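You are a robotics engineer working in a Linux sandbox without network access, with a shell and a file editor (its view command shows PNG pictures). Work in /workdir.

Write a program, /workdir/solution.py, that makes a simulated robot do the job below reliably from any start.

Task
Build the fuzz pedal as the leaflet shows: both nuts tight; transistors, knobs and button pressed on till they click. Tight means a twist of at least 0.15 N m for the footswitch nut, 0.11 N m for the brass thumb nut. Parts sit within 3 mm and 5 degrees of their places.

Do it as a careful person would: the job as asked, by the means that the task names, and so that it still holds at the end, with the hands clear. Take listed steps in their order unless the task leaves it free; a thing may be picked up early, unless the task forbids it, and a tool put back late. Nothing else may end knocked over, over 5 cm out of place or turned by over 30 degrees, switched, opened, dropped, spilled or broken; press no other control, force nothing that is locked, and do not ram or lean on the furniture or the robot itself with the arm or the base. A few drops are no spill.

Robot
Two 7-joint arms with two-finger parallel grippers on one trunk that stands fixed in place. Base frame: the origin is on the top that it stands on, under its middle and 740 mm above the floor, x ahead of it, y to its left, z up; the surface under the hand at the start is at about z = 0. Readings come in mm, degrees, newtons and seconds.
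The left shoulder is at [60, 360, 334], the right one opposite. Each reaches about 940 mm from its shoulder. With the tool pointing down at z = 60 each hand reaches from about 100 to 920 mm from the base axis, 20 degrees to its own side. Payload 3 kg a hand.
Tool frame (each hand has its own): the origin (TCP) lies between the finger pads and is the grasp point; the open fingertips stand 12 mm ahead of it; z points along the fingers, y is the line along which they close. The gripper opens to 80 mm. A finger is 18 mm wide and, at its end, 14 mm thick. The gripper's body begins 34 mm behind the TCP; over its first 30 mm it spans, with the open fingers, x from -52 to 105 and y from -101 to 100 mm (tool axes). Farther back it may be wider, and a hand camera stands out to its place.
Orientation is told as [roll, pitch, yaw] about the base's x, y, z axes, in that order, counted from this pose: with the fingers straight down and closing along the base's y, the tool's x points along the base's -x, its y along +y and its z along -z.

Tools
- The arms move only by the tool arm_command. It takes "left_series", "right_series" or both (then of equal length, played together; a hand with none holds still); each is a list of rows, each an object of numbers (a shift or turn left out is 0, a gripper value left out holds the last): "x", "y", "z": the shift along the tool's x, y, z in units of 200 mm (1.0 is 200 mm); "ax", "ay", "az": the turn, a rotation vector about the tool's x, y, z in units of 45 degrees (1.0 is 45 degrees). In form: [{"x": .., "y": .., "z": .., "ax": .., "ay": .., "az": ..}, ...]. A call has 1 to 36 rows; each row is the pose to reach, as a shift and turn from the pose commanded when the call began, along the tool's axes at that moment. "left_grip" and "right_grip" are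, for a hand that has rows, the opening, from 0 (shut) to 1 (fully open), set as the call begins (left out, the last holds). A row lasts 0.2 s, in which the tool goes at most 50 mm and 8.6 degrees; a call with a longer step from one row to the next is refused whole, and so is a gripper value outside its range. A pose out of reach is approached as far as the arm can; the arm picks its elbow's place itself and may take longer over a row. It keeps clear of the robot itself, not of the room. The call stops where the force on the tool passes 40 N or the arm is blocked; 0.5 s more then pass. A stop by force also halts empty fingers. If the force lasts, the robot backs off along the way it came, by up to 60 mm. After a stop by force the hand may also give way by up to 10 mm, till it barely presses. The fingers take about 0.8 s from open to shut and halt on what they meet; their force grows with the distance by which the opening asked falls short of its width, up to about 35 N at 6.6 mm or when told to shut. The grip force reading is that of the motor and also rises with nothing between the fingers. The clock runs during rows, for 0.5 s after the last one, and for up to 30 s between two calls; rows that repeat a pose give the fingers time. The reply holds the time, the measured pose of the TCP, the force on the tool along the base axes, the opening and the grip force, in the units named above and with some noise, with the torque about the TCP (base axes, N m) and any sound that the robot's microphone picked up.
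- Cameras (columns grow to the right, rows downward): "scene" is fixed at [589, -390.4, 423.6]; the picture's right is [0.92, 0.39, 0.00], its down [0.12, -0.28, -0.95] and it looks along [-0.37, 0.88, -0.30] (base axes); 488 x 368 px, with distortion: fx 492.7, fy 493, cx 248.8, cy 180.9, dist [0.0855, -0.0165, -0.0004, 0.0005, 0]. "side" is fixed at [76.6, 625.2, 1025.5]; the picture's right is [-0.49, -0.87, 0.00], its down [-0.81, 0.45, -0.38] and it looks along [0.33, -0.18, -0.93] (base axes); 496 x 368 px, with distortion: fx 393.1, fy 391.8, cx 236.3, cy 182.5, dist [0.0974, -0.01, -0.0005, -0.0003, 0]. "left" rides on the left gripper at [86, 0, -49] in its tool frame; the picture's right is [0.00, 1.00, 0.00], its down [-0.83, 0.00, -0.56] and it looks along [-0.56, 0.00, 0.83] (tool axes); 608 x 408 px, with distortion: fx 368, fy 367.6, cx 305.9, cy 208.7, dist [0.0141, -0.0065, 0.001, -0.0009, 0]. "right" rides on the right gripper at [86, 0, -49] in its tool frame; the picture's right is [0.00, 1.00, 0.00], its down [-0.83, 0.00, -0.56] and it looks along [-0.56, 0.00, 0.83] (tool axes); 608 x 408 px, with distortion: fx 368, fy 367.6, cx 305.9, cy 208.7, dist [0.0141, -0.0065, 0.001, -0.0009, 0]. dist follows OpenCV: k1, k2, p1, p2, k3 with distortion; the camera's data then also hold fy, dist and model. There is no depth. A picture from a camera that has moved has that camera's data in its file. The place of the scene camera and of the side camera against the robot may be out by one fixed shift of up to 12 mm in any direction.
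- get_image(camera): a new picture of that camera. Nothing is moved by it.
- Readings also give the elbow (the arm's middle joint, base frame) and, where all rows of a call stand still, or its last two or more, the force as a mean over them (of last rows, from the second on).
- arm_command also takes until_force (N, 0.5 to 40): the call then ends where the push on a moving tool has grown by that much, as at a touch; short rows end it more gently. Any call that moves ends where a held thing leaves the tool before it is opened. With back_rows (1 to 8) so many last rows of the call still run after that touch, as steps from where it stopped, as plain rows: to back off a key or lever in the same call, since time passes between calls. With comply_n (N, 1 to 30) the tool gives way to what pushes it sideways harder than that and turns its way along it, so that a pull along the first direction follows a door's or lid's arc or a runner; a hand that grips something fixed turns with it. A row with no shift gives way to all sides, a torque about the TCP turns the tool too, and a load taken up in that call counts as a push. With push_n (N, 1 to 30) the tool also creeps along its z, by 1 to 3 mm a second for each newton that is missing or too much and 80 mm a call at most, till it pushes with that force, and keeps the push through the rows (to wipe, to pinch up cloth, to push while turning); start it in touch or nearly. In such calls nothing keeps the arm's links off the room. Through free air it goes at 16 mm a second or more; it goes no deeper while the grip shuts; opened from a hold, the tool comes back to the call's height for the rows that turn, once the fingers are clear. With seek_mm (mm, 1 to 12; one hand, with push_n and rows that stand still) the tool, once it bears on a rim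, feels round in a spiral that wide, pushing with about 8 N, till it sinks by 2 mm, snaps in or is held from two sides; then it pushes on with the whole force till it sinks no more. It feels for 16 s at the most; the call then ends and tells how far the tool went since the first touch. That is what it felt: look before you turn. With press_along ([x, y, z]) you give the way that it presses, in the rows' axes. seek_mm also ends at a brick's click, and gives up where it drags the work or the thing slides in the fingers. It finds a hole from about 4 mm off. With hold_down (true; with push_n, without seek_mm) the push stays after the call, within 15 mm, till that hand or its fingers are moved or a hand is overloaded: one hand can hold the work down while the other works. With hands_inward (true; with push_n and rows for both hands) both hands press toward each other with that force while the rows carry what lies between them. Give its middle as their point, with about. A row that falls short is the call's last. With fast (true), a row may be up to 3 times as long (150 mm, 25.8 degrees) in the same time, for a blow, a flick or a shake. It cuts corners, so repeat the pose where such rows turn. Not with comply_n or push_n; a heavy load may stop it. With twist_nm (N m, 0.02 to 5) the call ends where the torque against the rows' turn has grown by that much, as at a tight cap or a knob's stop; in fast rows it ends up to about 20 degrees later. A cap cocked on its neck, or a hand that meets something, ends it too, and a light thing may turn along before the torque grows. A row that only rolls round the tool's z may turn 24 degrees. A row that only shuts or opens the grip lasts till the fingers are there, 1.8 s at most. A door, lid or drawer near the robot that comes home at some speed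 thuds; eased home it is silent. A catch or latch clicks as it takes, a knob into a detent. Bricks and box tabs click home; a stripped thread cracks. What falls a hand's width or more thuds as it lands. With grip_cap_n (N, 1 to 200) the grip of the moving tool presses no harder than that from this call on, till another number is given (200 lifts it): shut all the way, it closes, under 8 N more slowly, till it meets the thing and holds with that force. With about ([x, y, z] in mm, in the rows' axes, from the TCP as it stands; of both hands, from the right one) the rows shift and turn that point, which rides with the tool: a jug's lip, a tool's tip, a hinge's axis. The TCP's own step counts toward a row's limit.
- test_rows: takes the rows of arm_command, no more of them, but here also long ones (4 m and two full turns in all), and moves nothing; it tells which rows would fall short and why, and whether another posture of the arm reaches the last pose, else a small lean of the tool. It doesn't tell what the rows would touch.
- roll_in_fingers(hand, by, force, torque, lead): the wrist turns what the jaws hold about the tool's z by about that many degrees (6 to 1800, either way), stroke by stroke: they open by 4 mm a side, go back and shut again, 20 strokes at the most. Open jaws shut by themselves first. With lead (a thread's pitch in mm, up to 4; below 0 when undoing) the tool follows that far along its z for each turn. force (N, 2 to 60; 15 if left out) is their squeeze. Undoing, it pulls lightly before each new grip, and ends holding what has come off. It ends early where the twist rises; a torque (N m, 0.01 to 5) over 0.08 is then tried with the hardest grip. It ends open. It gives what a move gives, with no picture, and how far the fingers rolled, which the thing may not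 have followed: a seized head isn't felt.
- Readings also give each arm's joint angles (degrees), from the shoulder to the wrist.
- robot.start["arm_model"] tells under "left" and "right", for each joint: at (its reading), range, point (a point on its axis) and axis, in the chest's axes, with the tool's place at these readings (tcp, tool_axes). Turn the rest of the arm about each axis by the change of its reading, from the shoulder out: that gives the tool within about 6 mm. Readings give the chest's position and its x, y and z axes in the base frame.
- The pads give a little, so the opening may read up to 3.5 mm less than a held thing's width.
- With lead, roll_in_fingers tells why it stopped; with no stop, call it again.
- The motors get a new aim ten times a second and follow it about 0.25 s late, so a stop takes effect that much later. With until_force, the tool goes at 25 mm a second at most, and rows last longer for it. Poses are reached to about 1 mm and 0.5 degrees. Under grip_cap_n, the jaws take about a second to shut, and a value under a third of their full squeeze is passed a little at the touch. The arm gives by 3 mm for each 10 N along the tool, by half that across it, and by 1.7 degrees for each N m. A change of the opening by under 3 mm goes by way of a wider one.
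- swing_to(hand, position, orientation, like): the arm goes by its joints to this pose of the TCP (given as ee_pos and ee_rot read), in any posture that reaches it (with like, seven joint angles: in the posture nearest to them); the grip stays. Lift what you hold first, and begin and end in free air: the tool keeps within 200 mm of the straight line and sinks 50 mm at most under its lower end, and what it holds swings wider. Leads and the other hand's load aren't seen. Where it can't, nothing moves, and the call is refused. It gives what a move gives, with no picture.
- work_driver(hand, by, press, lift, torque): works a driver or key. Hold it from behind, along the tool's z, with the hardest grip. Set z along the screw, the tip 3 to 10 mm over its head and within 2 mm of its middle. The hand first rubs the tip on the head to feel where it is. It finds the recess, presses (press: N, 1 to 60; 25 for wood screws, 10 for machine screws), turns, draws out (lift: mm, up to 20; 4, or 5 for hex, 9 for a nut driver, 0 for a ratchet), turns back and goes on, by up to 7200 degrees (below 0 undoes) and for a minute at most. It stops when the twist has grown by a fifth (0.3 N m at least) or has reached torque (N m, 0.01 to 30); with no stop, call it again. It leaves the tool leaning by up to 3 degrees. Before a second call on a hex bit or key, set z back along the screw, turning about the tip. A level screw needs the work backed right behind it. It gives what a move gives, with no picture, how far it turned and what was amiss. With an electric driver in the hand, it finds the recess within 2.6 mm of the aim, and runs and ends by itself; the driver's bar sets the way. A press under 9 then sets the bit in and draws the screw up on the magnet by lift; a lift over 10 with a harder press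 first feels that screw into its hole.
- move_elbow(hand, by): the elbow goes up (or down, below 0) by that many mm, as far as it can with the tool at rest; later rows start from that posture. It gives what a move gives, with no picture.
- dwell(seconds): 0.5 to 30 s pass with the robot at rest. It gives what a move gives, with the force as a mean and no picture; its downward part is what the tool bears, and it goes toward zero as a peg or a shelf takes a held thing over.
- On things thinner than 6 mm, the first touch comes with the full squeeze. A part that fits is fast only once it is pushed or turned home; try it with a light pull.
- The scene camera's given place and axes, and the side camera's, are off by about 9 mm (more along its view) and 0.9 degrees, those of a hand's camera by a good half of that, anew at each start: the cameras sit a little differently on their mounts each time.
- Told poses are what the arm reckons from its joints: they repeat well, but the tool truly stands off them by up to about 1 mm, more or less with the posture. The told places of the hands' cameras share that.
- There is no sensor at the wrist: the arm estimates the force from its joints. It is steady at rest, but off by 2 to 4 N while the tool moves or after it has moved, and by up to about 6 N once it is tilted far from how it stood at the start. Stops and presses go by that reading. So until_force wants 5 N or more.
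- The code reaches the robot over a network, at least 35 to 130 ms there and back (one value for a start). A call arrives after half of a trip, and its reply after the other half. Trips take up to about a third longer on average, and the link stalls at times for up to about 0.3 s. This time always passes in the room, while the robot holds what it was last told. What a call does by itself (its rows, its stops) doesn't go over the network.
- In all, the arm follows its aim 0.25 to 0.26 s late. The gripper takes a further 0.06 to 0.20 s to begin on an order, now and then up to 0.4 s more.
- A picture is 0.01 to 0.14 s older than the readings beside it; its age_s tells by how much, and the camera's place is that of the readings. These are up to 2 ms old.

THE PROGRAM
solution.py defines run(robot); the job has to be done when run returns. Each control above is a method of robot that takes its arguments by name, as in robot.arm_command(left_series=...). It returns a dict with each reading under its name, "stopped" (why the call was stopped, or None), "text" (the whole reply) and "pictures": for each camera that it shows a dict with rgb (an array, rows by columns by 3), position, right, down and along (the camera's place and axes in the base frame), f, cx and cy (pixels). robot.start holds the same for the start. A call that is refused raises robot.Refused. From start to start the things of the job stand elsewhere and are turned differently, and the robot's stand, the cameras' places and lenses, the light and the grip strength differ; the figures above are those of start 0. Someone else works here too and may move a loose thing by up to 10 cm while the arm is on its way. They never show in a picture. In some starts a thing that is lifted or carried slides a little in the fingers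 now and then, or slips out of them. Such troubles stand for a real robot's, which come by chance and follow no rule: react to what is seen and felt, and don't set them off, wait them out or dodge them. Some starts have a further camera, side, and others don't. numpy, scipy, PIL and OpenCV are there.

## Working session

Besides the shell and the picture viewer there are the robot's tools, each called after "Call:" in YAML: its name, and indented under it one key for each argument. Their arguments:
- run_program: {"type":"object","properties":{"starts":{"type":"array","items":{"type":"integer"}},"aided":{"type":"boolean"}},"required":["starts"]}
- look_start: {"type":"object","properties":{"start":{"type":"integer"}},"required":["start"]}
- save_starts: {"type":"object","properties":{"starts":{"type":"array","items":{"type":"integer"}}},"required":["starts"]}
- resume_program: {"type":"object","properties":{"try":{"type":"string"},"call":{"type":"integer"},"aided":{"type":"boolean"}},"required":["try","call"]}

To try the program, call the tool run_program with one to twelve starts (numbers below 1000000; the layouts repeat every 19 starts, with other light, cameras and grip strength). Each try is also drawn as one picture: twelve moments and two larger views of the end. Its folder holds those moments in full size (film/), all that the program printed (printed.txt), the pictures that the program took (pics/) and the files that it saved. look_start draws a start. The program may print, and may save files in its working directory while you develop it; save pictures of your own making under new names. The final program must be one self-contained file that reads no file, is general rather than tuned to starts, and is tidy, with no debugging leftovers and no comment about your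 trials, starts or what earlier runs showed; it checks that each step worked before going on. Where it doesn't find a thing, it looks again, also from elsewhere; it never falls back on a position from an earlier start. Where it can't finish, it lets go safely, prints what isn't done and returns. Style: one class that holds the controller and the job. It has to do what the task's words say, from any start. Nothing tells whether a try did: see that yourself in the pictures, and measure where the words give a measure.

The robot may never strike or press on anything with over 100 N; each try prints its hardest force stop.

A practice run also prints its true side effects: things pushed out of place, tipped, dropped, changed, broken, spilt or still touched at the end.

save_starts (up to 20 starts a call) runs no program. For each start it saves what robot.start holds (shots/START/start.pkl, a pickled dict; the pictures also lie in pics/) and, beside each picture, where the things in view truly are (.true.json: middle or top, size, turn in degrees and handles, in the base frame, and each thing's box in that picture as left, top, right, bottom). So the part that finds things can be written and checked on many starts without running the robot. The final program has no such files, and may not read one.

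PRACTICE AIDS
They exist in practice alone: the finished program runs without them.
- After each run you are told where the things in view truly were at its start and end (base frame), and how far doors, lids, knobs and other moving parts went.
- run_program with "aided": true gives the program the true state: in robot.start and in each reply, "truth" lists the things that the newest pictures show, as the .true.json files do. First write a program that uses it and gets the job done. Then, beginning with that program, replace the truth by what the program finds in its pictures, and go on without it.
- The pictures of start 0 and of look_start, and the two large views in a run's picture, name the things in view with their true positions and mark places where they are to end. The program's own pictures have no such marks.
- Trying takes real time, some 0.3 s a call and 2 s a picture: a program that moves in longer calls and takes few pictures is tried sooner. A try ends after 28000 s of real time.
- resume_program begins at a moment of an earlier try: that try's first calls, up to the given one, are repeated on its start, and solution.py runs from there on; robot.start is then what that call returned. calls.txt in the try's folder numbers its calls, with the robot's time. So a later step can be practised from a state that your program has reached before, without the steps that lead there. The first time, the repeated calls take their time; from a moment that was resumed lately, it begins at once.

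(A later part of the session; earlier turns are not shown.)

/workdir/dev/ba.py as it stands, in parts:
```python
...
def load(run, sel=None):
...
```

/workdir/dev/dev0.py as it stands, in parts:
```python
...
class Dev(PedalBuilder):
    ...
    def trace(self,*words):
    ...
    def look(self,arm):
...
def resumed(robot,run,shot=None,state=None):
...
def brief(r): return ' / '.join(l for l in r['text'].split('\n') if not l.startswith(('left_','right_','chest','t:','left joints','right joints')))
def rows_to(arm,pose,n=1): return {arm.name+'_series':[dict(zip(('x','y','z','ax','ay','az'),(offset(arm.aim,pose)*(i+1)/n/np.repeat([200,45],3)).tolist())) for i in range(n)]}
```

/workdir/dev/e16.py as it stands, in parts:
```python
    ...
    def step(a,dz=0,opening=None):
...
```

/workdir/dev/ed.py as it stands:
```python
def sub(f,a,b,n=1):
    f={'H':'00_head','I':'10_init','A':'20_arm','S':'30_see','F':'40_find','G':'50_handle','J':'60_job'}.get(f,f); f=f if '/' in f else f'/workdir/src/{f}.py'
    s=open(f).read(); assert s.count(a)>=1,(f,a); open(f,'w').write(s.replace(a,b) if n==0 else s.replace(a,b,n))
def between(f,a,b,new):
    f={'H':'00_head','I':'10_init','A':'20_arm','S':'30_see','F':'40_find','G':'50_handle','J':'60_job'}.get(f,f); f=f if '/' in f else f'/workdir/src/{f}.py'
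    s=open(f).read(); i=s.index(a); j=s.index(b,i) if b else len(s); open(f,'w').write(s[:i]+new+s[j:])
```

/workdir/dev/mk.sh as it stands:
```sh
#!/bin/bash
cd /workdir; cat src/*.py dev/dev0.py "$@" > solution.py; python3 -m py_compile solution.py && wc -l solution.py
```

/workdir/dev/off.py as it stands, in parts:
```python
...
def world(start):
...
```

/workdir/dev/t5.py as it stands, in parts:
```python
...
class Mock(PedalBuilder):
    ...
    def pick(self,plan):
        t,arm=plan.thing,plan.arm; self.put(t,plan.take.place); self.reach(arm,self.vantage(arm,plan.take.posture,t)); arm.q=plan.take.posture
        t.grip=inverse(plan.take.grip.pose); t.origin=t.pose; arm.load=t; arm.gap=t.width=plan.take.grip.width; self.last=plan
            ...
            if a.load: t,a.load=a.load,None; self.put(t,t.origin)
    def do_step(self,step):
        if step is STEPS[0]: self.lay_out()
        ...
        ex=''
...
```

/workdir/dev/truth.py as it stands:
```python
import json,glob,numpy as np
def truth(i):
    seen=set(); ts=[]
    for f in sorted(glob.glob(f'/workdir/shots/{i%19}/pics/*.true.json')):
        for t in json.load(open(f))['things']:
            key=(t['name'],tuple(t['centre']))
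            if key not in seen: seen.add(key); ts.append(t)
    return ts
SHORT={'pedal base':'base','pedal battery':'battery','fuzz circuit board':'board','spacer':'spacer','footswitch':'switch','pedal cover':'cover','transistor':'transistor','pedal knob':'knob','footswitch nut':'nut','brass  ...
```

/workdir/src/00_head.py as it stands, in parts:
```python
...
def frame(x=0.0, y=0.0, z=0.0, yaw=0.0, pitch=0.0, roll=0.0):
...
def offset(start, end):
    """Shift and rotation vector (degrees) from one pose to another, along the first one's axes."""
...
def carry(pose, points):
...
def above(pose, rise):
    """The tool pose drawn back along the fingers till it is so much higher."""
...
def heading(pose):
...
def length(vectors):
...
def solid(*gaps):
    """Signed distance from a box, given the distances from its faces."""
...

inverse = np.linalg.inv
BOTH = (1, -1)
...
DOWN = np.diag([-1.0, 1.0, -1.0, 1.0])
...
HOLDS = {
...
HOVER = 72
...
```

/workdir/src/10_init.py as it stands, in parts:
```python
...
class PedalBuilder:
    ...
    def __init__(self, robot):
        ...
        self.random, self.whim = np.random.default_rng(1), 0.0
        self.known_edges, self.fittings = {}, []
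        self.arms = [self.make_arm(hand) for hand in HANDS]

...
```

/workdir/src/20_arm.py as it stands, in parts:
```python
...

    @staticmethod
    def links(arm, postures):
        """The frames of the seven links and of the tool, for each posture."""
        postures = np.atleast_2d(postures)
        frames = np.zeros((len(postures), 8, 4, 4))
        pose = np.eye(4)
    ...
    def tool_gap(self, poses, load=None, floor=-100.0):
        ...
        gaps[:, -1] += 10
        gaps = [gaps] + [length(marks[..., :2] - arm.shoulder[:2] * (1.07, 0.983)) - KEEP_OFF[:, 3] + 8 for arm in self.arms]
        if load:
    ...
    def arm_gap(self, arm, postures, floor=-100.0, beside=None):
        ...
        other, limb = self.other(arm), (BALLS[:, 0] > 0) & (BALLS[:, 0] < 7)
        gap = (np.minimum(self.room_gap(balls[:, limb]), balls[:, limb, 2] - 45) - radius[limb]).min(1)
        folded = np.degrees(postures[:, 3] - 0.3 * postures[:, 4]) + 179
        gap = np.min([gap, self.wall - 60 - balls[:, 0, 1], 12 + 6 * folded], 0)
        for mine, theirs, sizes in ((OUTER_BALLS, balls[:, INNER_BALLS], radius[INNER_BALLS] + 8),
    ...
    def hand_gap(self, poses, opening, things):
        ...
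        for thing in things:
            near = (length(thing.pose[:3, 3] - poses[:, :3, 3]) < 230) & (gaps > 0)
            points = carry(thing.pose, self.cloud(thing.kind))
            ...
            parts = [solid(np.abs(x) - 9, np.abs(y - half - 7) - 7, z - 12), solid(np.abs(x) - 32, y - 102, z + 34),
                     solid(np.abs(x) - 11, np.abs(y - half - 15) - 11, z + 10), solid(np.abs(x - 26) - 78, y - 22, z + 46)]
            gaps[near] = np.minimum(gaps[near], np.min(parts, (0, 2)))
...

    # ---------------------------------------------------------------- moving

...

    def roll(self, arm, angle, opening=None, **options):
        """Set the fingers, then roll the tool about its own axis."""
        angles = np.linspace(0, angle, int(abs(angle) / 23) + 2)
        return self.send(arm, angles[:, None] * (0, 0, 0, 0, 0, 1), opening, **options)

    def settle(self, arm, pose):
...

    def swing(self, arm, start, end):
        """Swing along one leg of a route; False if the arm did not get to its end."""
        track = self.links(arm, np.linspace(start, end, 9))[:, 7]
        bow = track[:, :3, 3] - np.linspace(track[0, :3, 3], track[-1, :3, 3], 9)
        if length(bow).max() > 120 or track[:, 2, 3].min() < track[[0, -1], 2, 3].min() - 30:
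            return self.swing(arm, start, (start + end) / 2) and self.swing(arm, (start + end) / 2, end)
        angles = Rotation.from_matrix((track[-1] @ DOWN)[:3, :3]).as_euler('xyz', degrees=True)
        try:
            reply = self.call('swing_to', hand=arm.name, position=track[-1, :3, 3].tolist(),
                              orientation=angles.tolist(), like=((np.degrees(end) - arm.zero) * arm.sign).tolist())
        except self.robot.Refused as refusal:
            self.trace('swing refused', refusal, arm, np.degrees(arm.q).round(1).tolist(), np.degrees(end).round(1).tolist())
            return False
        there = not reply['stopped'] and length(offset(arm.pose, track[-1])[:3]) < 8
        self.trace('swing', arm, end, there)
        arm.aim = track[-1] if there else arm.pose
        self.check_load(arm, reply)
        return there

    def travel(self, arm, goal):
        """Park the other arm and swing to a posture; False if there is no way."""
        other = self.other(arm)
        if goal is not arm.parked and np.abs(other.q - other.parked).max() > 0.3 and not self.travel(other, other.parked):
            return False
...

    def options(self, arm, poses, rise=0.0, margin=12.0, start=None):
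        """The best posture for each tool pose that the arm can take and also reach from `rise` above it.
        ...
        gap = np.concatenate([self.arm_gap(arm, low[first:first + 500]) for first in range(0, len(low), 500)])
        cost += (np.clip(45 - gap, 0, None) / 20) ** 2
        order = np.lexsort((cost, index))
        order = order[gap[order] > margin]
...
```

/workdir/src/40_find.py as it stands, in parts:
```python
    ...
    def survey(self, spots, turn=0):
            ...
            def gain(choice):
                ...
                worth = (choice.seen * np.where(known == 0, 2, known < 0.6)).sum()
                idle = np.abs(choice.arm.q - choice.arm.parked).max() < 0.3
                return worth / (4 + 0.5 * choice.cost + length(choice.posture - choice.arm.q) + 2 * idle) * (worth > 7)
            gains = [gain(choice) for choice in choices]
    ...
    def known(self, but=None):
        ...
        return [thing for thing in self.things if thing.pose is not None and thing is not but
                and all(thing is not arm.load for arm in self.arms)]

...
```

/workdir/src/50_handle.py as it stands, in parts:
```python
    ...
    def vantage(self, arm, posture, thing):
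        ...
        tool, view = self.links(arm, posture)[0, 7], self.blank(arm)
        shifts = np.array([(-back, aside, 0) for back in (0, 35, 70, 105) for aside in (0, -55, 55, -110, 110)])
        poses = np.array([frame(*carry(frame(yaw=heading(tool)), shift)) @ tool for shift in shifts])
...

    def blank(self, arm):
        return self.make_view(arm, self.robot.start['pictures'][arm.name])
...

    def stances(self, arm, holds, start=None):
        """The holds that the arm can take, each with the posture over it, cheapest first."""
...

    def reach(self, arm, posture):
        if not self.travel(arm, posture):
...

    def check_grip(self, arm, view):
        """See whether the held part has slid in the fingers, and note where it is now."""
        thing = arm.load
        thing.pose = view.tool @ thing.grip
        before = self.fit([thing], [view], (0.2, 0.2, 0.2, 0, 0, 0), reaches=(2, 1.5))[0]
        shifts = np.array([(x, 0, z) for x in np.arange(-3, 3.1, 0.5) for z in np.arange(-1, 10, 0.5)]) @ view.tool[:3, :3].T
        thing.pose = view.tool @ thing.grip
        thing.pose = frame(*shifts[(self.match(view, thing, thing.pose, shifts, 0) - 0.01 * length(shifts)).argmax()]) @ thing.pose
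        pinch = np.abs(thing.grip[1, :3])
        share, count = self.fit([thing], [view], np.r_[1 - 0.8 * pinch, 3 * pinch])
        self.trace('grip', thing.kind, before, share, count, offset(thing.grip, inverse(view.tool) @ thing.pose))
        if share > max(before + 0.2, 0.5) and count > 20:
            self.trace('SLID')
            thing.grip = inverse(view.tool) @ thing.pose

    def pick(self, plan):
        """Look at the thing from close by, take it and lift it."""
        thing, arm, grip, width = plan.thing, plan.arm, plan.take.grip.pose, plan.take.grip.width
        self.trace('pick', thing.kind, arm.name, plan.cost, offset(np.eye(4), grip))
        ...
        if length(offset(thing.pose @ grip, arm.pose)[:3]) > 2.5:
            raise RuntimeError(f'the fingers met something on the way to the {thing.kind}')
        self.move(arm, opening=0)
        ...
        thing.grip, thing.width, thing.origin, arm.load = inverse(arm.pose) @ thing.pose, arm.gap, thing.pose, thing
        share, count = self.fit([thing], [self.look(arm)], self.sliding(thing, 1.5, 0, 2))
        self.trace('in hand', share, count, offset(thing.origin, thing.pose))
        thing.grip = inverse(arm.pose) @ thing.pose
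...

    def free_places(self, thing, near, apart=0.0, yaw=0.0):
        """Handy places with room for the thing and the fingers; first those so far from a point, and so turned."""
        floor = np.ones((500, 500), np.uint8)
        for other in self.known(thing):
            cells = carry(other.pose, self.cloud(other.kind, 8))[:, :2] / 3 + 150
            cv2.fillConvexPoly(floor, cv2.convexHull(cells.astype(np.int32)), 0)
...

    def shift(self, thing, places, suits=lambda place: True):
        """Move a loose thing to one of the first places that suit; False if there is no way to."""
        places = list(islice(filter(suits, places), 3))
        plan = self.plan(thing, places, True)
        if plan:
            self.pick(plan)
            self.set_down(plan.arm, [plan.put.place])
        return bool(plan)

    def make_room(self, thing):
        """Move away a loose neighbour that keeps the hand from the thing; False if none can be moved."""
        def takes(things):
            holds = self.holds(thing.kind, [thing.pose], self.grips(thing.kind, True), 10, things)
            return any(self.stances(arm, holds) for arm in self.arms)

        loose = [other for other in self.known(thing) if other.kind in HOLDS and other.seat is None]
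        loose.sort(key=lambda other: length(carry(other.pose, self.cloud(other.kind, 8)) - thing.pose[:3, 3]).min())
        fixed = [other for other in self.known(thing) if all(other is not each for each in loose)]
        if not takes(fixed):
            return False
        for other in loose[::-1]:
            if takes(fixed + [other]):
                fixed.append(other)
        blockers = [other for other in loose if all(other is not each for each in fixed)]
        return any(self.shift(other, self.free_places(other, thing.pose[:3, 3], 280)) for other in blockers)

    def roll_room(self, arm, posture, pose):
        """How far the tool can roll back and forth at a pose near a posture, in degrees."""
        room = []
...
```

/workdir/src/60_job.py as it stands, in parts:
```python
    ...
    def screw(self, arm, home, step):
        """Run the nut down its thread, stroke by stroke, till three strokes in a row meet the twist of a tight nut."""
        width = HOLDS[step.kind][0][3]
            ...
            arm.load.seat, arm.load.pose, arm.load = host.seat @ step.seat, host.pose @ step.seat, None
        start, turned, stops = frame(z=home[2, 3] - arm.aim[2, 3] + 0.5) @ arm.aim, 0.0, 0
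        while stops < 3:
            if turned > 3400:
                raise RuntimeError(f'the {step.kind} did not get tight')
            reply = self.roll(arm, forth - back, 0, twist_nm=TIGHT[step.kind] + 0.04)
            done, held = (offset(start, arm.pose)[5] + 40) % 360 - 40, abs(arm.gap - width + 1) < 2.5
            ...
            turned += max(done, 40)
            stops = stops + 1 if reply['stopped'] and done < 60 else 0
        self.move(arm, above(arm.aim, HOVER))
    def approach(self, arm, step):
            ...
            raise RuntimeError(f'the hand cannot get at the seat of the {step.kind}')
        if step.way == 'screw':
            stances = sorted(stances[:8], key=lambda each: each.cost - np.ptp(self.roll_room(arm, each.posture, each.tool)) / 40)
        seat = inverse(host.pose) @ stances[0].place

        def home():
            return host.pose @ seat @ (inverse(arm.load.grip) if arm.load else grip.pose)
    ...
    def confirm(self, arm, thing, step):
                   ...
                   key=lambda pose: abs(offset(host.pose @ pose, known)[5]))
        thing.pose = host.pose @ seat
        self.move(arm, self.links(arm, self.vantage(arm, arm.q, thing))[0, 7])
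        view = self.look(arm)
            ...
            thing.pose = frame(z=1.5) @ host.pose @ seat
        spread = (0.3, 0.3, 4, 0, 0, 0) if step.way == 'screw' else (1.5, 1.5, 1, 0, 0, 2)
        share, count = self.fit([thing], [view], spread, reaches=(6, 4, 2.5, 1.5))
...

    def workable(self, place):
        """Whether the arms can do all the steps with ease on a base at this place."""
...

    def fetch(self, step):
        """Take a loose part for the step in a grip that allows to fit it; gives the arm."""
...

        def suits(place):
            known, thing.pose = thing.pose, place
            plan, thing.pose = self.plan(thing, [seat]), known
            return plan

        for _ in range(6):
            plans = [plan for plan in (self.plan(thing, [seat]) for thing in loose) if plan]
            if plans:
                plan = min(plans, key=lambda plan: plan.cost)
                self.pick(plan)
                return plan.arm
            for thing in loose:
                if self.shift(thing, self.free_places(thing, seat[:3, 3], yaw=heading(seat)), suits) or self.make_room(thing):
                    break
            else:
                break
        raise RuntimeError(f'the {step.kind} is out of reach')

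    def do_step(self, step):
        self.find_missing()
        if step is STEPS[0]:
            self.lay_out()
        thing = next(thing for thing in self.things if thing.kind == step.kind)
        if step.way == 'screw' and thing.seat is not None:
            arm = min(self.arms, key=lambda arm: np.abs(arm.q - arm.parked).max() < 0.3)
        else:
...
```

Call:
run_program:
  starts: [76]
  aided: true

```text
start 76: the program ran to its end; ended at 55 s after 49 calls; force stops 0; side effects: fz battery is still touched; picture: runs/038_start76/film.png
truly, at the start (base frame, mm): pedal base middle [224.0, 680.0, 29.0], turned -179.0 degrees; pedal battery middle [407.0, 278.0, 9.0], turned 88.0 degrees; fuzz circuit board middle [267.0, 399.0, 18.0], turned 128.0 degrees; spacer middle [439.0, 616.0, 9.0], turned 2.0 degrees; spacer middle [382.0, 512.0, 9.0], turned 148.0 degrees; footswitch middle [213.0, 314.0, 25.0], turned 126.0 degrees; pedal cover middle [398.0, 704.0, 22.0], turned -91.0 degrees; transistor middle [410.0, 457.0, 8.0], turned 12.0 degrees; pedal knob middle [211.0, 530.0, 8.0], turned 126.0 degrees; transistor middle [296.0, 226.0, 8.0], turned 54.0 degrees; pedal knob middle [261.0, 510.0, 8.0], turned -89.0 degrees; footswitch nut middle [408.0, 572.0, 5.0], turned 139.0 degrees; brass thumb nut middle [358.0, 555.0, 6.0], turned 83.0 degrees; footswitch button middle [171.0, 532.0, 6.0], turned -84.0 degrees; guitar leaflet middle [620.0, -150.0, 133.0], turned -90.0 degrees; black pickup middle [396.0, 95.0, 16.0], turned -94.0 degrees
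truly, at the end (base frame, mm): pedal base middle [224.0, 680.0, 29.0], turned -179.0 degrees; pedal battery middle [144.0, 727.0, 108.0], turned 92.0 degrees; fuzz circuit board middle [267.0, 399.0, 18.0], turned 128.0 degrees; spacer middle [439.0, 616.0, 9.0], turned 2.0 degrees; spacer middle [382.0, 512.0, 9.0], turned 148.0 degrees; footswitch middle [213.0, 314.0, 25.0], turned 126.0 degrees; pedal cover middle [398.0, 704.0, 22.0], turned -91.0 degrees; transistor middle [410.0, 457.0, 8.0], turned 12.0 degrees; pedal knob middle [211.0, 530.0, 8.0], turned 126.0 degrees; transistor middle [296.0, 226.0, 8.0], turned 54.0 degrees; pedal knob middle [261.0, 510.0, 8.0], turned -89.0 degrees; footswitch nut middle [408.0, 572.0, 5.0], turned 139.0 degrees; brass thumb nut middle [358.0, 555.0, 6.0], turned 83.0 degrees; footswitch button middle [171.0, 532.0, 6.0], turned -84.0 degrees
25.6
tilt 5 ok 0.9s [-122.   43.  102. -156.  -54.  123.  -17.] ok 0.9s [-126.   44.  103. -159.  -59.  128.  -15.]
tilt 10 ok 1.0s [-118.   42.  101. -153.  -50.  119.  -18.] ok 1.0s [-126.   44.  103. -159.  -59.  128.  -15.]
tilt 20 ok 1.2s [-110.   37.   96. -147.  -41.  111.  -22.] ok 1.3s [-127.   40.  105. -159.  -56.  130.  -17.]
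tilt 40 ok 2.0s [ -84.   26.   74. -134.  -25.   97.  -32.] ok 2.1s [-130.   35.  108. -160.  -51.  135.  -21.]
start [-132.   50.  100. -174.  -75.  129.   -6.] [322.9 328.8 117.3] [406.52 277.31 117.53] [285.65 680.28 194.08]
   1 ok 3.2s [ -63.   29.  113. -154.  -39.  135.   37.]
start [ -63.   89.  108. -174.  -72.   89.   26.] [177.2 583.  189.6] [357.86 651.9  189.82] [144.36 726.94 114.77]
   1 ok 4.5s [ -21.   11.   92. -159.  -29.  156.   51.]
```

```bash
cd /workdir; sed -n 108,116p runs/033_start76/calls.txt; cat > dev/e19.py <<'E'

def run(robot):
    b=resumed(robot,'033_start76'); arm=b.arms[0]
    def sw(q,like=True):
        T=b.links(arm,q)[0,7] if np.ndim(q)==1 else q; an=Rotation.from_matrix((T@DOWN)[:3,:3]).as_euler('xyz',degrees=True); t=b.now
        try: b.call('swing_to',hand='left',position=T[:3,3].tolist(),orientation=an.tolist(),**({'like':((np.degrees(q if np.ndim(q)==1 else arm.q)-arm.zero)*arm.sign).tolist()} if like else {})); arm.aim=T; return f'ok {b.now-t:.1f}s '+str(np.degrees(arm.q).round())
        except robot.Refused as e: return 'NO '+str(e)[:0]
    print(np.degrees(arm.q).round(),arm.pose[:3,3],arm.gap)
    s=arm.q.copy(); g=np.radians([-20.8,11.3,91.3,-159.3,-29.2,156.4,50.1]); G=b.links(arm,g)[0,7]
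    print(brief(robot.test_rows(**rows_to(arm,G,4)))[:300])
    def t(name,*a):
        r=sw(*a); print(name,r,r[:2]=='ok' and sw(s))
    t('same',g); t('nolike',g,False)
    for d in ((0,0,20),(0,0,60),(0,0,120),(0,-30,0),(0,-80,0),(40,0,0),(100,0,0)): t(d,b.follow(arm,g,frame(*d)@G)[0][0])
    for f in (.9,.75,.5,.25): t(f,s+f*(g-s))
E
bash dev/mk.sh dev/e19.py
```

```text
108 190.0 s get_image
109 192.4 s arm_command
110 193.9 s arm_command
111 194.0 s get_image
112 195.6 s arm_command
113 197.2 s swing_to
114 199.0 s swing_to
115 201.1 s swing_to
116 202.5 s swing_to
1654 solution.py
```

Call:
resume_program:
  try: "033_start76"
  call: 113
  aided: true

```text
start 76: the program ran to its end; ended at 220 s after 19 calls; force stops 0; side effects: fz board is still touched; picture: runs/039_start76/film.png
truly, at the start (base frame, mm): pedal base middle [224.0, 680.0, 29.0], turned -179.0 degrees; pedal battery middle [407.0, 278.0, 9.0], turned 88.0 degrees; fuzz circuit board middle [267.0, 399.0, 18.0], turned 128.0 degrees; spacer middle [439.0, 616.0, 9.0], turned 2.0 degrees; spacer middle [382.0, 512.0, 9.0], turned 148.0 degrees; footswitch middle [213.0, 314.0, 25.0], turned 126.0 degrees; pedal cover middle [398.0, 704.0, 22.0], turned -91.0 degrees; transistor middle [410.0, 457.0, 8.0], turned 12.0 degrees; pedal knob middle [211.0, 530.0, 8.0], turned 126.0 degrees; transistor middle [296.0, 226.0, 8.0], turned 54.0 degrees; pedal knob middle [261.0, 510.0, 8.0], turned -89.0 degrees; footswitch nut middle [408.0, 572.0, 5.0], turned 139.0 degrees; brass thumb nut middle [358.0, 555.0, 6.0], turned 83.0 degrees; footswitch button middle [171.0, 532.0, 6.0], turned -84.0 degrees; guitar leaflet middle [620.0, -150.0, 133.0], turned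 -90.0 degrees; black pickup middle [396.0, 95.0, 16.0], turned -94.0 degrees
truly, at the end (base frame, mm): pedal base middle [184.0, 674.0, 29.0], turned 93.0 degrees; pedal battery middle [154.0, 671.0, 19.0], turned 93.0 degrees; fuzz circuit board middle [368.0, 658.0, 190.0], turned 122.0 degrees; spacer middle [439.0, 616.0, 9.0], turned 2.0 degrees; spacer middle [382.0, 512.0, 9.0], turned 148.0 degrees; footswitch middle [213.0, 314.0, 25.0], turned 126.0 degrees; pedal cover middle [398.0, 704.0, 22.0], turned -91.0 degrees; transistor middle [410.0, 457.0, 8.0], turned 12.0 degrees; pedal knob middle [211.0, 530.0, 8.0], turned 126.0 degrees; transistor middle [296.0, 226.0, 8.0], turned 54.0 degrees; pedal knob middle [261.0, 510.0, 8.0], turned -89.0 degrees; footswitch nut middle [408.0, 572.0, 5.0], turned 139.0 degrees; brass thumb nut middle [358.0, 555.0, 6.0], turned 83.0 degrees; footswitch button middle [171.0, 532.0, 6.0], turned -84.0 degrees; pedal leaflet middle [610.0, 571.0, 133.0], turned -89.0 degrees
[ -16.  -16.   63. -151.   23.  141.  -50.] [358.8 652.4 189.7] 43.9
every row is in reach
same NO  False
nolike ok 200.1s [  -6.  -28.   94. -156.   55.  146.   -9.] ok 1.7s [ -17.  -17.   64. -151.   24.  141.  -50.]
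(0, 0, 20) NO  False
(0, 0, 60) NO  False
(0, 0, 120) NO  False
(0, -30, 0) NO  False
(0, -80, 0) NO  False
(40, 0, 0) NO  False
(100, 0, 0) ok 3.5s [ -13.   13.   71. -153.  -29.  154.   36.] ok 2.8s [ -17.  -16.   64. -151.   23.  140.  -50.]
0.9 NO  False
0.75 ok 2.7s [ -17.    3.   83. -157.  -14.  153.   24.] ok 2.5s [ -16.  -17.   63. -151.   23.  141.  -50.]
0.5 ok 1.9s [ -17.   -3.   76. -155.   -3.  149.   -0.] ok 2.0s [ -16.  -16.   63. -151.   23.  141.  -49.]
0.25 ok 1.4s [ -15.   -9.   68. -153.    9.  145.  -24.] ok 1.4s [ -16.  -16.   63. -151.   23.  141.  -50.]
```

```bash
cd /workdir; cat > dev/t23.py <<'E'
exec(open('/workdir/dev/off.py').read())
b=world(0); a=b.arms[0]
def tl(s,g,name):
    q=np.radians(np.linspace(s,g,21)); T=b.links(a,q)[:,7]; up=T[0,2,:3]; tilt=np.degrees(np.arccos((T[:,2,:3]@up).clip(-1,1)))
    print(name,'max tilt',tilt.max().round(1),'end',tilt[-1].round(1),'bow',length(T[:,:3,3]-np.linspace(T[0,:3,3],T[-1,:3,3],21)).max().round())
s=np.array([-16,-16,63,-151,23,141,-50.]); g=np.array([-20.8,11.3,91.3,-159.3,-29.2,156.4,50.1])
tl(s,g,'NO'); tl(s,s+.9*(g-s),'NO .9'); tl(s,s+.75*(g-s),'ok .75'); tl(s,[-13,13,71,-153,-29,154,36],'ok +100'); tl(s,[-6,-28,94,-156,55,146,-9],'ok nolike')
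for d in ((0,0,120),(0,-80,0),(40,0,0)): tl(s,np.degrees(b.follow(a,np.radians(g),frame(*d)@b.links(a,np.radians(g))[0,7])[0][0]),f'NO {d}')
tl([-132,50,100,-174,-75,129,-6],[-63,29,113,-154,-39,135,37],'ok bat1'); tl([-63,89,108,-174,-72,89,26],[-21,11,92,-159,-29,156,51],'ok bat2')
tl([-33.2,-0.2,77.7,-151.5,0.4,141.2,-34.2],[-71.4,19.5,112.6,-151.1,-28.5,140.0,-13.2],'NO')
E
python3 dev/t23.py
```

```text
NO max tilt 7.0 end 0.3 bow 33.0
NO .9 max tilt 7.0 end 2.3 bow 26.0
ok .75 max tilt 7.0 end 5.1 bow 18.0
ok +100 max tilt 4.8 end 0.3 bow 19.0
ok nolike max tilt 1.4 end 1.2 bow 27.0
NO (0, 0, 120) max tilt 18.2 end 0.3 bow 96.0
NO (0, -80, 0) max tilt 13.5 end 0.3 bow 67.0
NO (40, 0, 0) max tilt 6.3 end 0.3 bow 29.0
ok bat1 max tilt 2.2 end 0.0 bow 66.0
ok bat2 max tilt 16.2 end 0.4 bow 61.0
NO max tilt 10.5 end 10.5 bow 24.0
```

```bash
cd /workdir; python3 - <<'E'
exec(open('dev/ed.py').read())
# margins
sub('A',"KEEP_OFF[:, 3] + 8 for","KEEP_OFF[:, 3] + 2 for")
sub('A',"balls[:, limb, 2] - 45)","balls[:, limb, 2] - 25)")
sub('A',"12 + 6 * folded","5 + 6 * folded")
sub('A',"rise=0.0, margin=12.0, start=None","rise=0.0, margin=5.0, start=None")
sub('A',"cost += (np.clip(45 - gap, 0, None) / 20) ** 2\n","cost += ((45 - gap).clip(0) / 20) ** 2 + ((15 - gap).clip(0) / 4) ** 2\n")
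sub('A',"poses[:, :3, 3]) < 230)","poses[:, :3, 3]) < 300)")
sub('A',"solid(np.abs(x - 26) - 78, y - 22, z + 46)]","solid(np.abs(x - 26) - 78, y - 22, z + 46),\n                     solid(np.hypot(x, y) - 58, z + 110)]")
# swing
between('A',"    def swing(self","    def travel(",'''    def swing(self, arm, start, end):
        """Swing along one leg of a route, in halves where need be; False if the arm did not get to its end."""
        track = self.links(arm, np.linspace(start, end, 9))[:, 7]
        bow = track[:, :3, 3] - np.linspace(track[0, :3, 3], track[-1, :3, 3], 9)
        angles = Rotation.from_matrix((track[-1] @ DOWN)[:3, :3]).as_euler('xyz', degrees=True)
        reply = None
        if length(bow).max() < 120 and track[:, 2, 3].min() > track[[0, -1], 2, 3].min() - 30:
            try:
                reply = self.call('swing_to', hand=arm.name, position=track[-1, :3, 3].tolist(),
                                  orientation=angles.tolist(), like=((np.degrees(end) - arm.zero) * arm.sign).tolist())
            except self.robot.Refused as refusal:
                self.trace('swing refused', refusal, arm, np.degrees(arm.q).round(1).tolist(), np.degrees(end).round(1).tolist())
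        if reply is None:
            middle = (start + end) / 2
            return np.abs(end - start).max() > 0.3 and self.swing(arm, start, middle) and self.swing(arm, middle, end)
        there = not reply['stopped'] and length(offset(arm.pose, track[-1])[:3]) < 8
        self.trace('swing', arm, end, there)
        arm.aim = track[-1] if there else arm.pose
        self.check_load(arm, reply)
        return there

''')
# in-hand
sub('G',"        share, count = self.fit([thing], [self.look(arm)], self.sliding(thing, 1.5, 0, 2))\n",
"        spread = self.sliding(thing, 0.1, 1, 2) + np.r_[1.5 * np.abs(thing.grip[1, :3]), 0, 0, 0]\n        share, count = self.fit([thing], [self.look(arm)], spread)\n")
between('G',"    def check_grip(","    def pick(",'''    def check_grip(self, arm, view):
        """See whether the held part has slid in the fingers, and note where it is now."""
        thing, known = arm.load, view.tool @ arm.load.grip
        thing.pose = known
        before = self.fit([thing], [view], (0.3, 0.3, 0.3, 0, 0, 0), reaches=(2, 1.5))[0]
        slides = np.array([(x, 0, z) for x in np.arange(-3, 3.1, 0.5) for z in np.arange(-1, 10, 0.5)])
        shifts = slides @ view.tool[:3, :3].T
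        merits = self.match(view, thing, known, shifts, 0) - length(slides * (0.03, 0, 0.01))
        thing.pose = frame(*shifts[merits.argmax()]) @ known
        pinch = np.abs(thing.grip[1, :3])
        share, count = self.fit([thing], [view], np.r_[0.6 - 0.4 * pinch, 3 * pinch])
        self.trace('grip', thing.kind, before, share, count, offset(known, thing.pose))
        if share > max(before + 0.15, 0.45) and count > 20 and length(offset(known, thing.pose)[:3]) > 1.8:
            self.trace('SLID')
            thing.grip = inverse(view.tool) @ thing.pose

''')
sub('G',"for back in (0, 35, 70, 105) for","for back in (0, 35, 70, 105, -60) for")
# screw
sub('A','''    def roll(self, arm, angle, opening=None, **options):
        """Set the fingers, then roll the tool about its own axis."""
        angles = np.linspace(0, angle, int(abs(angle) / 23) + 2)
        return self.send(arm, angles[:, None] * (0, 0, 0, 0, 0, 1), opening, **options)
''','''    def roll(self, arm, angle, opening=None, push=0.0, **options):
        """Set the fingers, then roll the tool about its own axis, pushed so much farther along it."""
        angles = np.linspace(0, angle, int(abs(angle) / 23) + 2)
        rows = [(0, 0, push * (turned != 0) * (1 + abs(turned) / 600), 0, 0, turned) for turned in angles]
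        return self.send(arm, rows, opening, **options)
''')
sub('J',"home[2, 3] - arm.aim[2, 3] + 0.5) @ arm.aim","home[2, 3] - arm.aim[2, 3] + 1.3) @ arm.aim")
sub('J',"turned > 3400","turned > 5000")
sub('J',"self.roll(arm, forth - back, 0, twist_nm","self.roll(arm, forth - back, 0, 1.5, twist_nm")
sub('J',"reply['stopped'] and done < 60","reply['stopped'] and done < 45")
sub('J','''        """Run the nut down its thread, stroke by stroke, till three strokes in a row meet the twist of a tight nut."""''',
'''        """Run the nut down its thread till three strokes in a row meet the twist of a tight nut.

        Each stroke presses down a little, so that the pedal does not turn along.
        """''')
between('J',"        thing.pose = host.pose @ seat\n        self.move(arm, self.links","        spread = (0.3",'''        if step.way == 'screw':
            self.locate(host, [self.look_at(arm, host)], 6)
        thing.pose = frame(z=1.5 * (step.way == 'screw')) @ host.pose @ seat
        view = self.look_at(arm, thing)
''')
sub('G',"    def blank(self",'''    def look_at(self, arm, thing):
        """Take a picture of a thing under the hand."""
        self.move(arm, self.links(arm, self.vantage(arm, arm.q, thing))[0, 7])
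        return self.look(arm)

    def blank(self''')
E
python3 dev/why.py 2>&1 | grep -v "^   " | cut -c1-200
```

```text
2 cover [459. 393.] holds 108 with things 105 best tool gap 14.3 1 59 stances [29, 18] [28, 17]
2 knob [135. 436.] holds 216 with things 206 best tool gap 12.8 1 13 stances [1, 0] [1, 0]
8 footswitch nut [141. 195.] holds 216 with things 98 best tool gap 71.3 73 86 stances [44, 64] [4, 11]
8 knob [116. 245.] holds 216 with things 124 best tool gap 24.9 14 30 stances [11, 19] [0, 3]
9 base [362. 454.] holds 252 with things 235 best tool gap 85.7 78 95 stances [48, 25] [43, 14]
13 battery [168. 268.] holds 72 with things 39 best tool gap 38.1 10 21 stances [10, 13] [5, 8]
14 thumb nut [567. 449.] holds 216 with things 198 best tool gap 7.1 0 3 stances [2, 0] [2, 0]
14 knob [194. 446.] holds 216 with things 189 best tool gap 24.3 3 15 stances [5, 0] [1, 0]
14 button [496. 230.] holds 216 with things 130 best tool gap 37.1 37 46 stances [15, 40] [3, 3]
16 cover [359. 478.] holds 108 with things 108 best tool gap -28.6 0 0 stances [0, 0] [0, 0]
17 transistor [157. 294.] holds 432 with things 168 best tool gap 14.9 6 32 stances [22, 22] [0, 0]
17 footswitch nut [161. 409.] holds 216 with things 98 best tool gap 15.3 4 15 stances [6, 0] [0, 0]
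```

```bash
cd /workdir; python3 - <<'E'
exec(open('dev/ed.py').read())
between('G',"    def stances(self","    def reach(",'''    def stances(self, arm, holds, start=None, margin=5.0):
        """The holds that the arm can take, each with the posture over it, cheapest first."""
        found = [SimpleNamespace(**{**vars(holds[i]), 'cost': holds[i].cost + cost, 'arm': arm, 'posture': posture})
                 for cost, i, posture in self.options(arm, [hold.tool for hold in holds], HOVER, margin, start)]
        return sorted(found, key=lambda stance: stance.cost)

    def takes(self, thing, things, fetching=True):
        """The stances in which either arm can take the thing from among the things, cheapest first."""
        holds = self.holds(thing.kind, [thing.pose], self.grips(thing.kind, fetching), 10, things)
        found = [take for arm in self.arms for take in self.stances(arm, holds, margin=5 if fetching else 12)]
        for take in found:
            take.cost += 1.5 * self.idle(take.arm) + 3 * (not take.arm.calibrated)
        return sorted(found, key=lambda take: take.cost)

    def plan(self, thing, places, fetching=False):
        """The cheapest way to take the thing and to put it at one of the places with the same grip."""
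        best, tried = None, set()
        for take in self.takes(thing, self.known(thing), fetching) if places else ():
            if (take.arm.name, id(take.grip)) in tried or best and best.cost < take.cost + take.grip.cost + 1:
                continue
            tried.add((take.arm.name, id(take.grip)))
            for put in self.stances(take.arm, self.holds(thing.kind, places, [take.grip], 5, self.known(thing)), take.posture)[:1]:
                if not best or take.cost + put.cost < best.cost:
                    best = SimpleNamespace(cost=take.cost + put.cost, thing=thing, take=take, put=put)
        return best

''')
sub('G',"plan.thing, plan.arm, plan.take","plan.thing, plan.take.arm, plan.take")
sub('G',"""            raise RuntimeError(f'the fingers met something""","""            arm.refused.append(plan.take.posture)
            raise RuntimeError(f'the fingers met something""")
between('G',"    def free_places(","        floor = np.ones",'''    def free_places(self, thing, near, apart=0.0, yaw=0.0, things=None):
        """Handy places with room for the thing and the fingers; first those so far from a point, and so turned."""
''')
sub('G',"        for other in self.known(thing):\n            cells","        for other in things or self.known(thing):\n            cells")
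between('G',"    def shift(self","    def roll_room(",'''    def shift(self, thing, places, suits=lambda place: True):
        """Move a loose thing to one of the first places that suit; False if there is no way to."""
        places = filter(suits, places if self.takes(thing, self.known(thing)) else ())
        while some := list(islice(places, 3)):
            if plan := self.plan(thing, some, True):
                self.pick(plan)
                self.set_down(plan.take.arm, [plan.put.place])
                return True
        return False

    def loose(self, but=None):
        return [thing for thing in self.known(but) if thing.kind in HOLDS and thing.seat is None]

    def make_room(self, thing, spared=()):
        """Move away a loose neighbour that keeps the hand from the thing; False if none can be moved."""
        spared = [*spared, thing]
        loose = [other for other in self.loose() if not among(other, spared)]
        loose.sort(key=lambda other: -length(carry(other.pose, self.cloud(other.kind, 8)) - thing.pose[:3, 3]).min())
        staying = [other for other in self.known(thing) if not among(other, loose)]
        if not self.takes(thing, staying):
            return False
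        for other in loose:
            if self.takes(thing, staying + [other]):
                staying.append(other)
        return any(self.shift(other, self.free_places(other, thing.pose[:3, 3], 280)) or self.make_room(other, spared)
                   for other in loose if not among(other, staying))

''')
sub('H',"inverse = np.linalg.inv",'''def among(thing, things):
    return any(thing is other for other in things)


inverse = np.linalg.inv''')
sub('F',"and all(thing is not arm.load for arm in self.arms)]","and not among(thing, [arm.load for arm in self.arms])]")
sub('F',"                idle = np.abs(choice.arm.q - choice.arm.parked).max() < 0.3\n","")
sub('F',"+ 2 * idle) * (worth > 7)","+ 2 * self.idle(choice.arm)) * (worth > 7)")
sub('A',"    # ---------------------------------------------------------------- moving",'''    @staticmethod
    def idle(arm):
        return np.abs(arm.q - arm.parked).max() < 0.3

    # ---------------------------------------------------------------- moving''')
sub('A',"np.abs(other.q - other.parked).max() > 0.3 and","not self.idle(other) and")
sub('J',"key=lambda arm: np.abs(arm.q - arm.parked).max() < 0.3)","key=self.idle)")
sub('J',"return plan.arm","return plan.take.arm")
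between('J',"    def workable(self","    def fetch(",'''    def effort(self, place):
        """The cost of the hardest step on a base at this place."""
        if not self.fittings:
            built = [SimpleNamespace(kind='base', pose=np.eye(4))]
            for step in STEPS:
                seat = next(thing.pose for thing in built if thing.kind == step.host) @ step.seat
                self.fittings.append([hold.tool for hold in self.holds(step.kind, [seat], self.grips(step.kind), 5, built)])
                built.append(SimpleNamespace(kind=step.kind, pose=seat))
        hardest = 0.0
        for step, tools in zip(STEPS, self.fittings):
            costs, wanted = [99.0], 10 if step.way == 'screw' else 1
            for arm in self.arms[::-1]:
                if min(costs) > max(hardest, 4) and hardest < 99:
                    costs += [cost for cost, _, _ in self.options(arm, place @ np.array(tools), HOVER, 15)[wanted - 1:wanted]]
            hardest = max(hardest, min(costs))
        return hardest

    def lay_out(self):
        """Give the bare base a place where the arms can work on it and the pedal will be in no part's way."""
        base, loose = self.things[0], self.loose()
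        fixed = [thing for thing in self.known(base) if not among(thing, loose)]
        takes = [self.takes(thing, fixed) for thing in loose]
        stuck = [thing for thing in loose if not self.takes(thing, fixed + [base])]

        def pedal(place):
            return [SimpleNamespace(kind='cover', pose=place @ frame(z=z)) for z in (0, 22)]

        def in_the_way(place):
            return [thing for thing, ways in zip(loose, takes) if ways and not any(
                self.hand_gap([take.tool], take.grip.width + 10, pedal(place))[0] > 2 for take in ways)]

        def trouble(place):
            moves = sum(30 if among(thing, stuck) else 2 for thing in in_the_way(place))
            return max(self.effort(place), 4) + moves + 2.5 * (place is not base.pose)

        places = [base.pose]
        if trouble(base.pose) > 6.5:
            large = [thing for thing in self.known(base) if thing.kind in LARGE or thing.kind not in HOLDS]
            for things in (self.known(base), large):
                places += self.free_places(base, base.pose[:3, 3], 0, heading(base.pose), things)
        for place in sorted(places, key=trouble):
            for thing in self.loose():
                if among(thing, in_the_way(place)) or self.distance(thing, pedal(place)[0]) < 12 and place is not base.pose:
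                    self.clear_away(thing, place[:3, 3], 200, pedal(place))
            if place is base.pose or any(self.shift(base, [place]) or not self.make_room(base) and False for _ in range(1)):
                return

''')
E
echo
```

```text
(no output)
```

```bash
cd /workdir; python3 - <<'E'
exec(open('dev/ed.py').read())
between('J',"        places = [base.pose]\n","    def fetch(",'''        places, self.reserved = [base.pose], []
        if trouble(base.pose) > 6.5:
            large = [thing for thing in self.known(base) if thing.kind in LARGE or thing.kind not in HOLDS]
            for things in (self.known(base), large):
                places += self.free_places(base, base.pose[:3, 3], 0, heading(base.pose), things)
        for place in sorted(places, key=trouble)[:6]:
            self.reserved, staying = pedal(place), place is base.pose
            blocking = in_the_way(place) + [thing for thing in loose if not staying and self.apart(thing, self.reserved[0]) < 12]
            cleared = all(self.relocate(thing, lambda: self.free_places(thing, place[:3, 3], 200))
                          for thing in loose if among(thing, blocking))
            if cleared and (staying or self.relocate(base, lambda: [place])):
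                break
        self.reserved = []

''')
between('J',"        def suits(place):","    def do_step(",'''        def suits(place):
            known, thing.pose = thing.pose, place
            plan, thing.pose = self.plan(thing, [seat]), known
            return plan

        def places():
            return self.free_places(thing, seat[:3, 3], yaw=heading(seat))

        for _ in range(3):
            plans = [plan for plan in (self.plan(thing, [seat]) for thing in loose) if plan]
            if plans:
                plan = min(plans, key=lambda plan: plan.cost)
                self.pick(plan)
                return plan.take.arm
            for thing in sorted(loose, key=lambda thing: not self.takes(thing, self.known(thing))):
                if self.relocate(thing, lambda: filter(suits, places())) or self.relocate(thing, places):
                    break
            else:
                break
        raise RuntimeError(f'the {step.kind} is out of reach')

''')
between('G',"    def shift(self","    def roll_room(",'''    def loose(self):
        return [thing for thing in self.known() if thing.kind in HOLDS and thing.seat is None]

    def apart(self, one, other):
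        """How far apart two things are, seen from above."""
        one, other = (carry(thing.pose, self.cloud(thing.kind, 8))[:, :2] for thing in (one, other))
        return length(one[:, None] - other).min()

    def blockers(self, thing, spared):
        """The loose neighbours that keep the hand from the thing."""
        loose = [other for other in self.loose() if not among(other, spared)]
        staying = [other for other in self.known(thing) if not among(other, loose)]
        if not self.takes(thing, staying):
            return []
        for other in sorted(loose, key=lambda other: -self.apart(thing, other)):
            if self.takes(thing, staying + [other]):
                staying.append(other)
        return [other for other in loose if not among(other, staying)]

    def relocate(self, thing, find_places, spared=()):
        """Move a loose thing to one of the first places found, after what is in the hand's way; False if there is no way to."""
        spared = [*spared, thing]
        for _ in range(4):
            if self.takes(thing, self.known(thing)):
                places = iter(find_places())
                while some := list(islice(places, 3)):
                    if plan := self.plan(thing, some, True):
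                        self.pick(plan)
                        self.set_down(plan.take.arm, [plan.put.place])
                        return True
                return False
            if not any(self.relocate(other, lambda: self.free_places(other, thing.pose[:3, 3], 280), spared)
                       for other in self.blockers(thing, spared)):
                break
        return False

''')
sub('G',"for other in things or self.known(thing):","for other in things or self.known(thing) + self.reserved:")
sub('I',"self.known_edges, self.fittings = {}, []","self.known_edges, self.fittings, self.reserved = {}, [], []")
sub('/workdir/dev/t5.py',"t,arm=plan.thing,plan.arm","t,arm=plan.thing,plan.take.arm")
E
cat > dev/all5.sh <<'E'
cd /workdir; export OMP_NUM_THREADS=1 OPENBLAS_NUM_THREADS=1; echo ${@:-$(seq 0 18)} | xargs -n1 -P2 sh -c 'timeout 280 python3 dev/t5.py $0 > /tmp/m_$0.txt 2>&1'; for s in ${@:-$(seq 0 18)}; do cat /tmp/m_$s.txt; done | python3 -c "
import sys,re
s=sys.stdin.read(); s=re.sub(r'\s*\n\s+',' | ',s); s=re.sub(r' +',' ',s).replace('[ ','[').replace('. ',' ').replace('.]',']'); s=re.sub(r' lean (\d+) at \[(\S+) \S+ \S+\]',r' L\1',s); s=re.sub(r'\] -?\d+ ',']',s); print(s.replace('| |','|').replace('shift ','').replace('right ','R').replace('left ','L').replace('footswitch','fs').replace('transistor','tr'))"
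E
time bash dev/all5.sh 2 8 9 13 14 16 17 3 12
```

```text
2 | knob [183 267]-> [350 23]Rc7 L34 | battery [438 264]-> [200 98]Rc5 L0 | r2 | board [319 403]-> [425 68]Rc5 L20 | r3 | tr [209 416]-> [380 98]Rc7 L34 | r3 | tr [496 196]-> [275 263]Rc5 L18 | r3 r2 r3 r3 | cover [459 393]-> [320 353]Rc13 L18 | r5 (tilt2 z221) l9/250 | fs nut [444 525]-> [245 83]Lc3 L0 | r4/280 r2 | knob [135 436]-> [350 98]Lc32 L55 | r3 | button [349 531]-> [245 83]Lc5 L0 | r3 (42s)
8 | base [266 181]-> [320 148]Rc4 L0 | r2 r2 r3 r3 r2 r2 l5 r9 r3/280 | fs nut [141 195]-> [320 -2]Rc2 L0 | r2/280 r2 | knob [116 245]-> [410 118]Rc16 L34 | r2 l6 (46s)
9 | spacer [191 178]-> [395 73]Rc2 L0 | tr [231 86]-> [350 13]Rc1 L0 | thumb nut [238 218]-> [320 -47]Rc2 L0 | (tilt74 z172) | base [362 454]-> [215 163]Rc8 L40 | r2 r3 r3 r7 r1 r2 r4 r6 r3/130 | fs nut [217 359]-> [305 133]Rc5 L18 | r2/280 r2 | knob [69 172]-> [305 133]Rc4 L20 | r2 r2 (43s)
13 (tilt37 z263) | battery [168 268]-> [245 -2]Rc20 L18 | r3 r2 r3 r3 r3 r3 r2 r6 r3/260 r3/260 r2 l5 (tilt16 z102) | button [328 401]-> [305 268]Rc5 L18 | r2 (33s)
14 | button [496 230]-> [365 -32]Rc6 L18 | r3 | board [174 58]-> [275 28]Rc2 L0 | r3 r3 r3 r2 | spacer [142 212]-> [410 88]Rc3 L18 | r2 r3 r5 (tilt11 z226) | thumb nut [567 449]-> [410 88]Lc12 L0 | l3/260 l7/280 NOWAY | SETBACK the arm found no way | (tilt16 z224) l4 | knob [194 446]-> [395 88]Lc15 L40 | l3 r3 (42s)
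16 | base [122 129]-> [170 118]Rc5 L0 | r3 r3 r3 r4 r2 r3 | fs [166 5]-> [245 163]Rc3 L0 | r3 | SETBACK the cover is out of reach | SETBACK the cover is out of reach | FAILED [359 478] l7/280 r5/130 r2 (tilt8 z223) l8 r4 (49s)
17 (tilt26 z102) | battery [111 216]-> [350 128]Rc10 L18 | r2 | board [148 551]-> [305 143]Lc22 L55 | r5 r3 | SETBACK the tr is out of reach | SETBACK the tr is out of reach | FAILED [157 294] r2 r3 | fs [410 362]-> [290 158]Rc4 L18 | r2 r6 l9/260 (tilt55 z213) | fs nut [161 409]-> [290 143]Lc20 L55 | r4/140 | knob [266 539]-> [320 158]Lc8 L20 | r3 | knob [256 465]-> [335 158]Rc6 L34 | r2 | button [435 434]-> [305 158]Lc7 L0 | r3 (59s)
3 | button [195 306]-> [365 -2]Rc9 L34 | battery [435 274]-> [320 118]Rc3 L0 | r3 r4 r3 | tr [473 194]-> [335 298]Rc4 L18 | r3 r2 r2 r5 | cover [378 411]-> [320 358]Rc6 L18 | r6 r3/280 r2/280 | knob [248 457]-> [305 118]Rc7 L34 | r2 | knob [97 189]-> [245 118]Rc5 L18 | r2 r2 (42s)
12 r4 r3 r3 r3 r2 r2 r2 r6 | thumb nut [300 414]-> [395 118]Rc3 L18 | r2/280 (tilt29 z186) | fs nut [370 487]-> [275 103]Lc8 L18 | r4/280 r2 r3 | button [168 347]-> [260 103]Lc31 L55 | r3 (37s)

real	3m36.171s
user	6m21.008s
sys	0m8.146s
```

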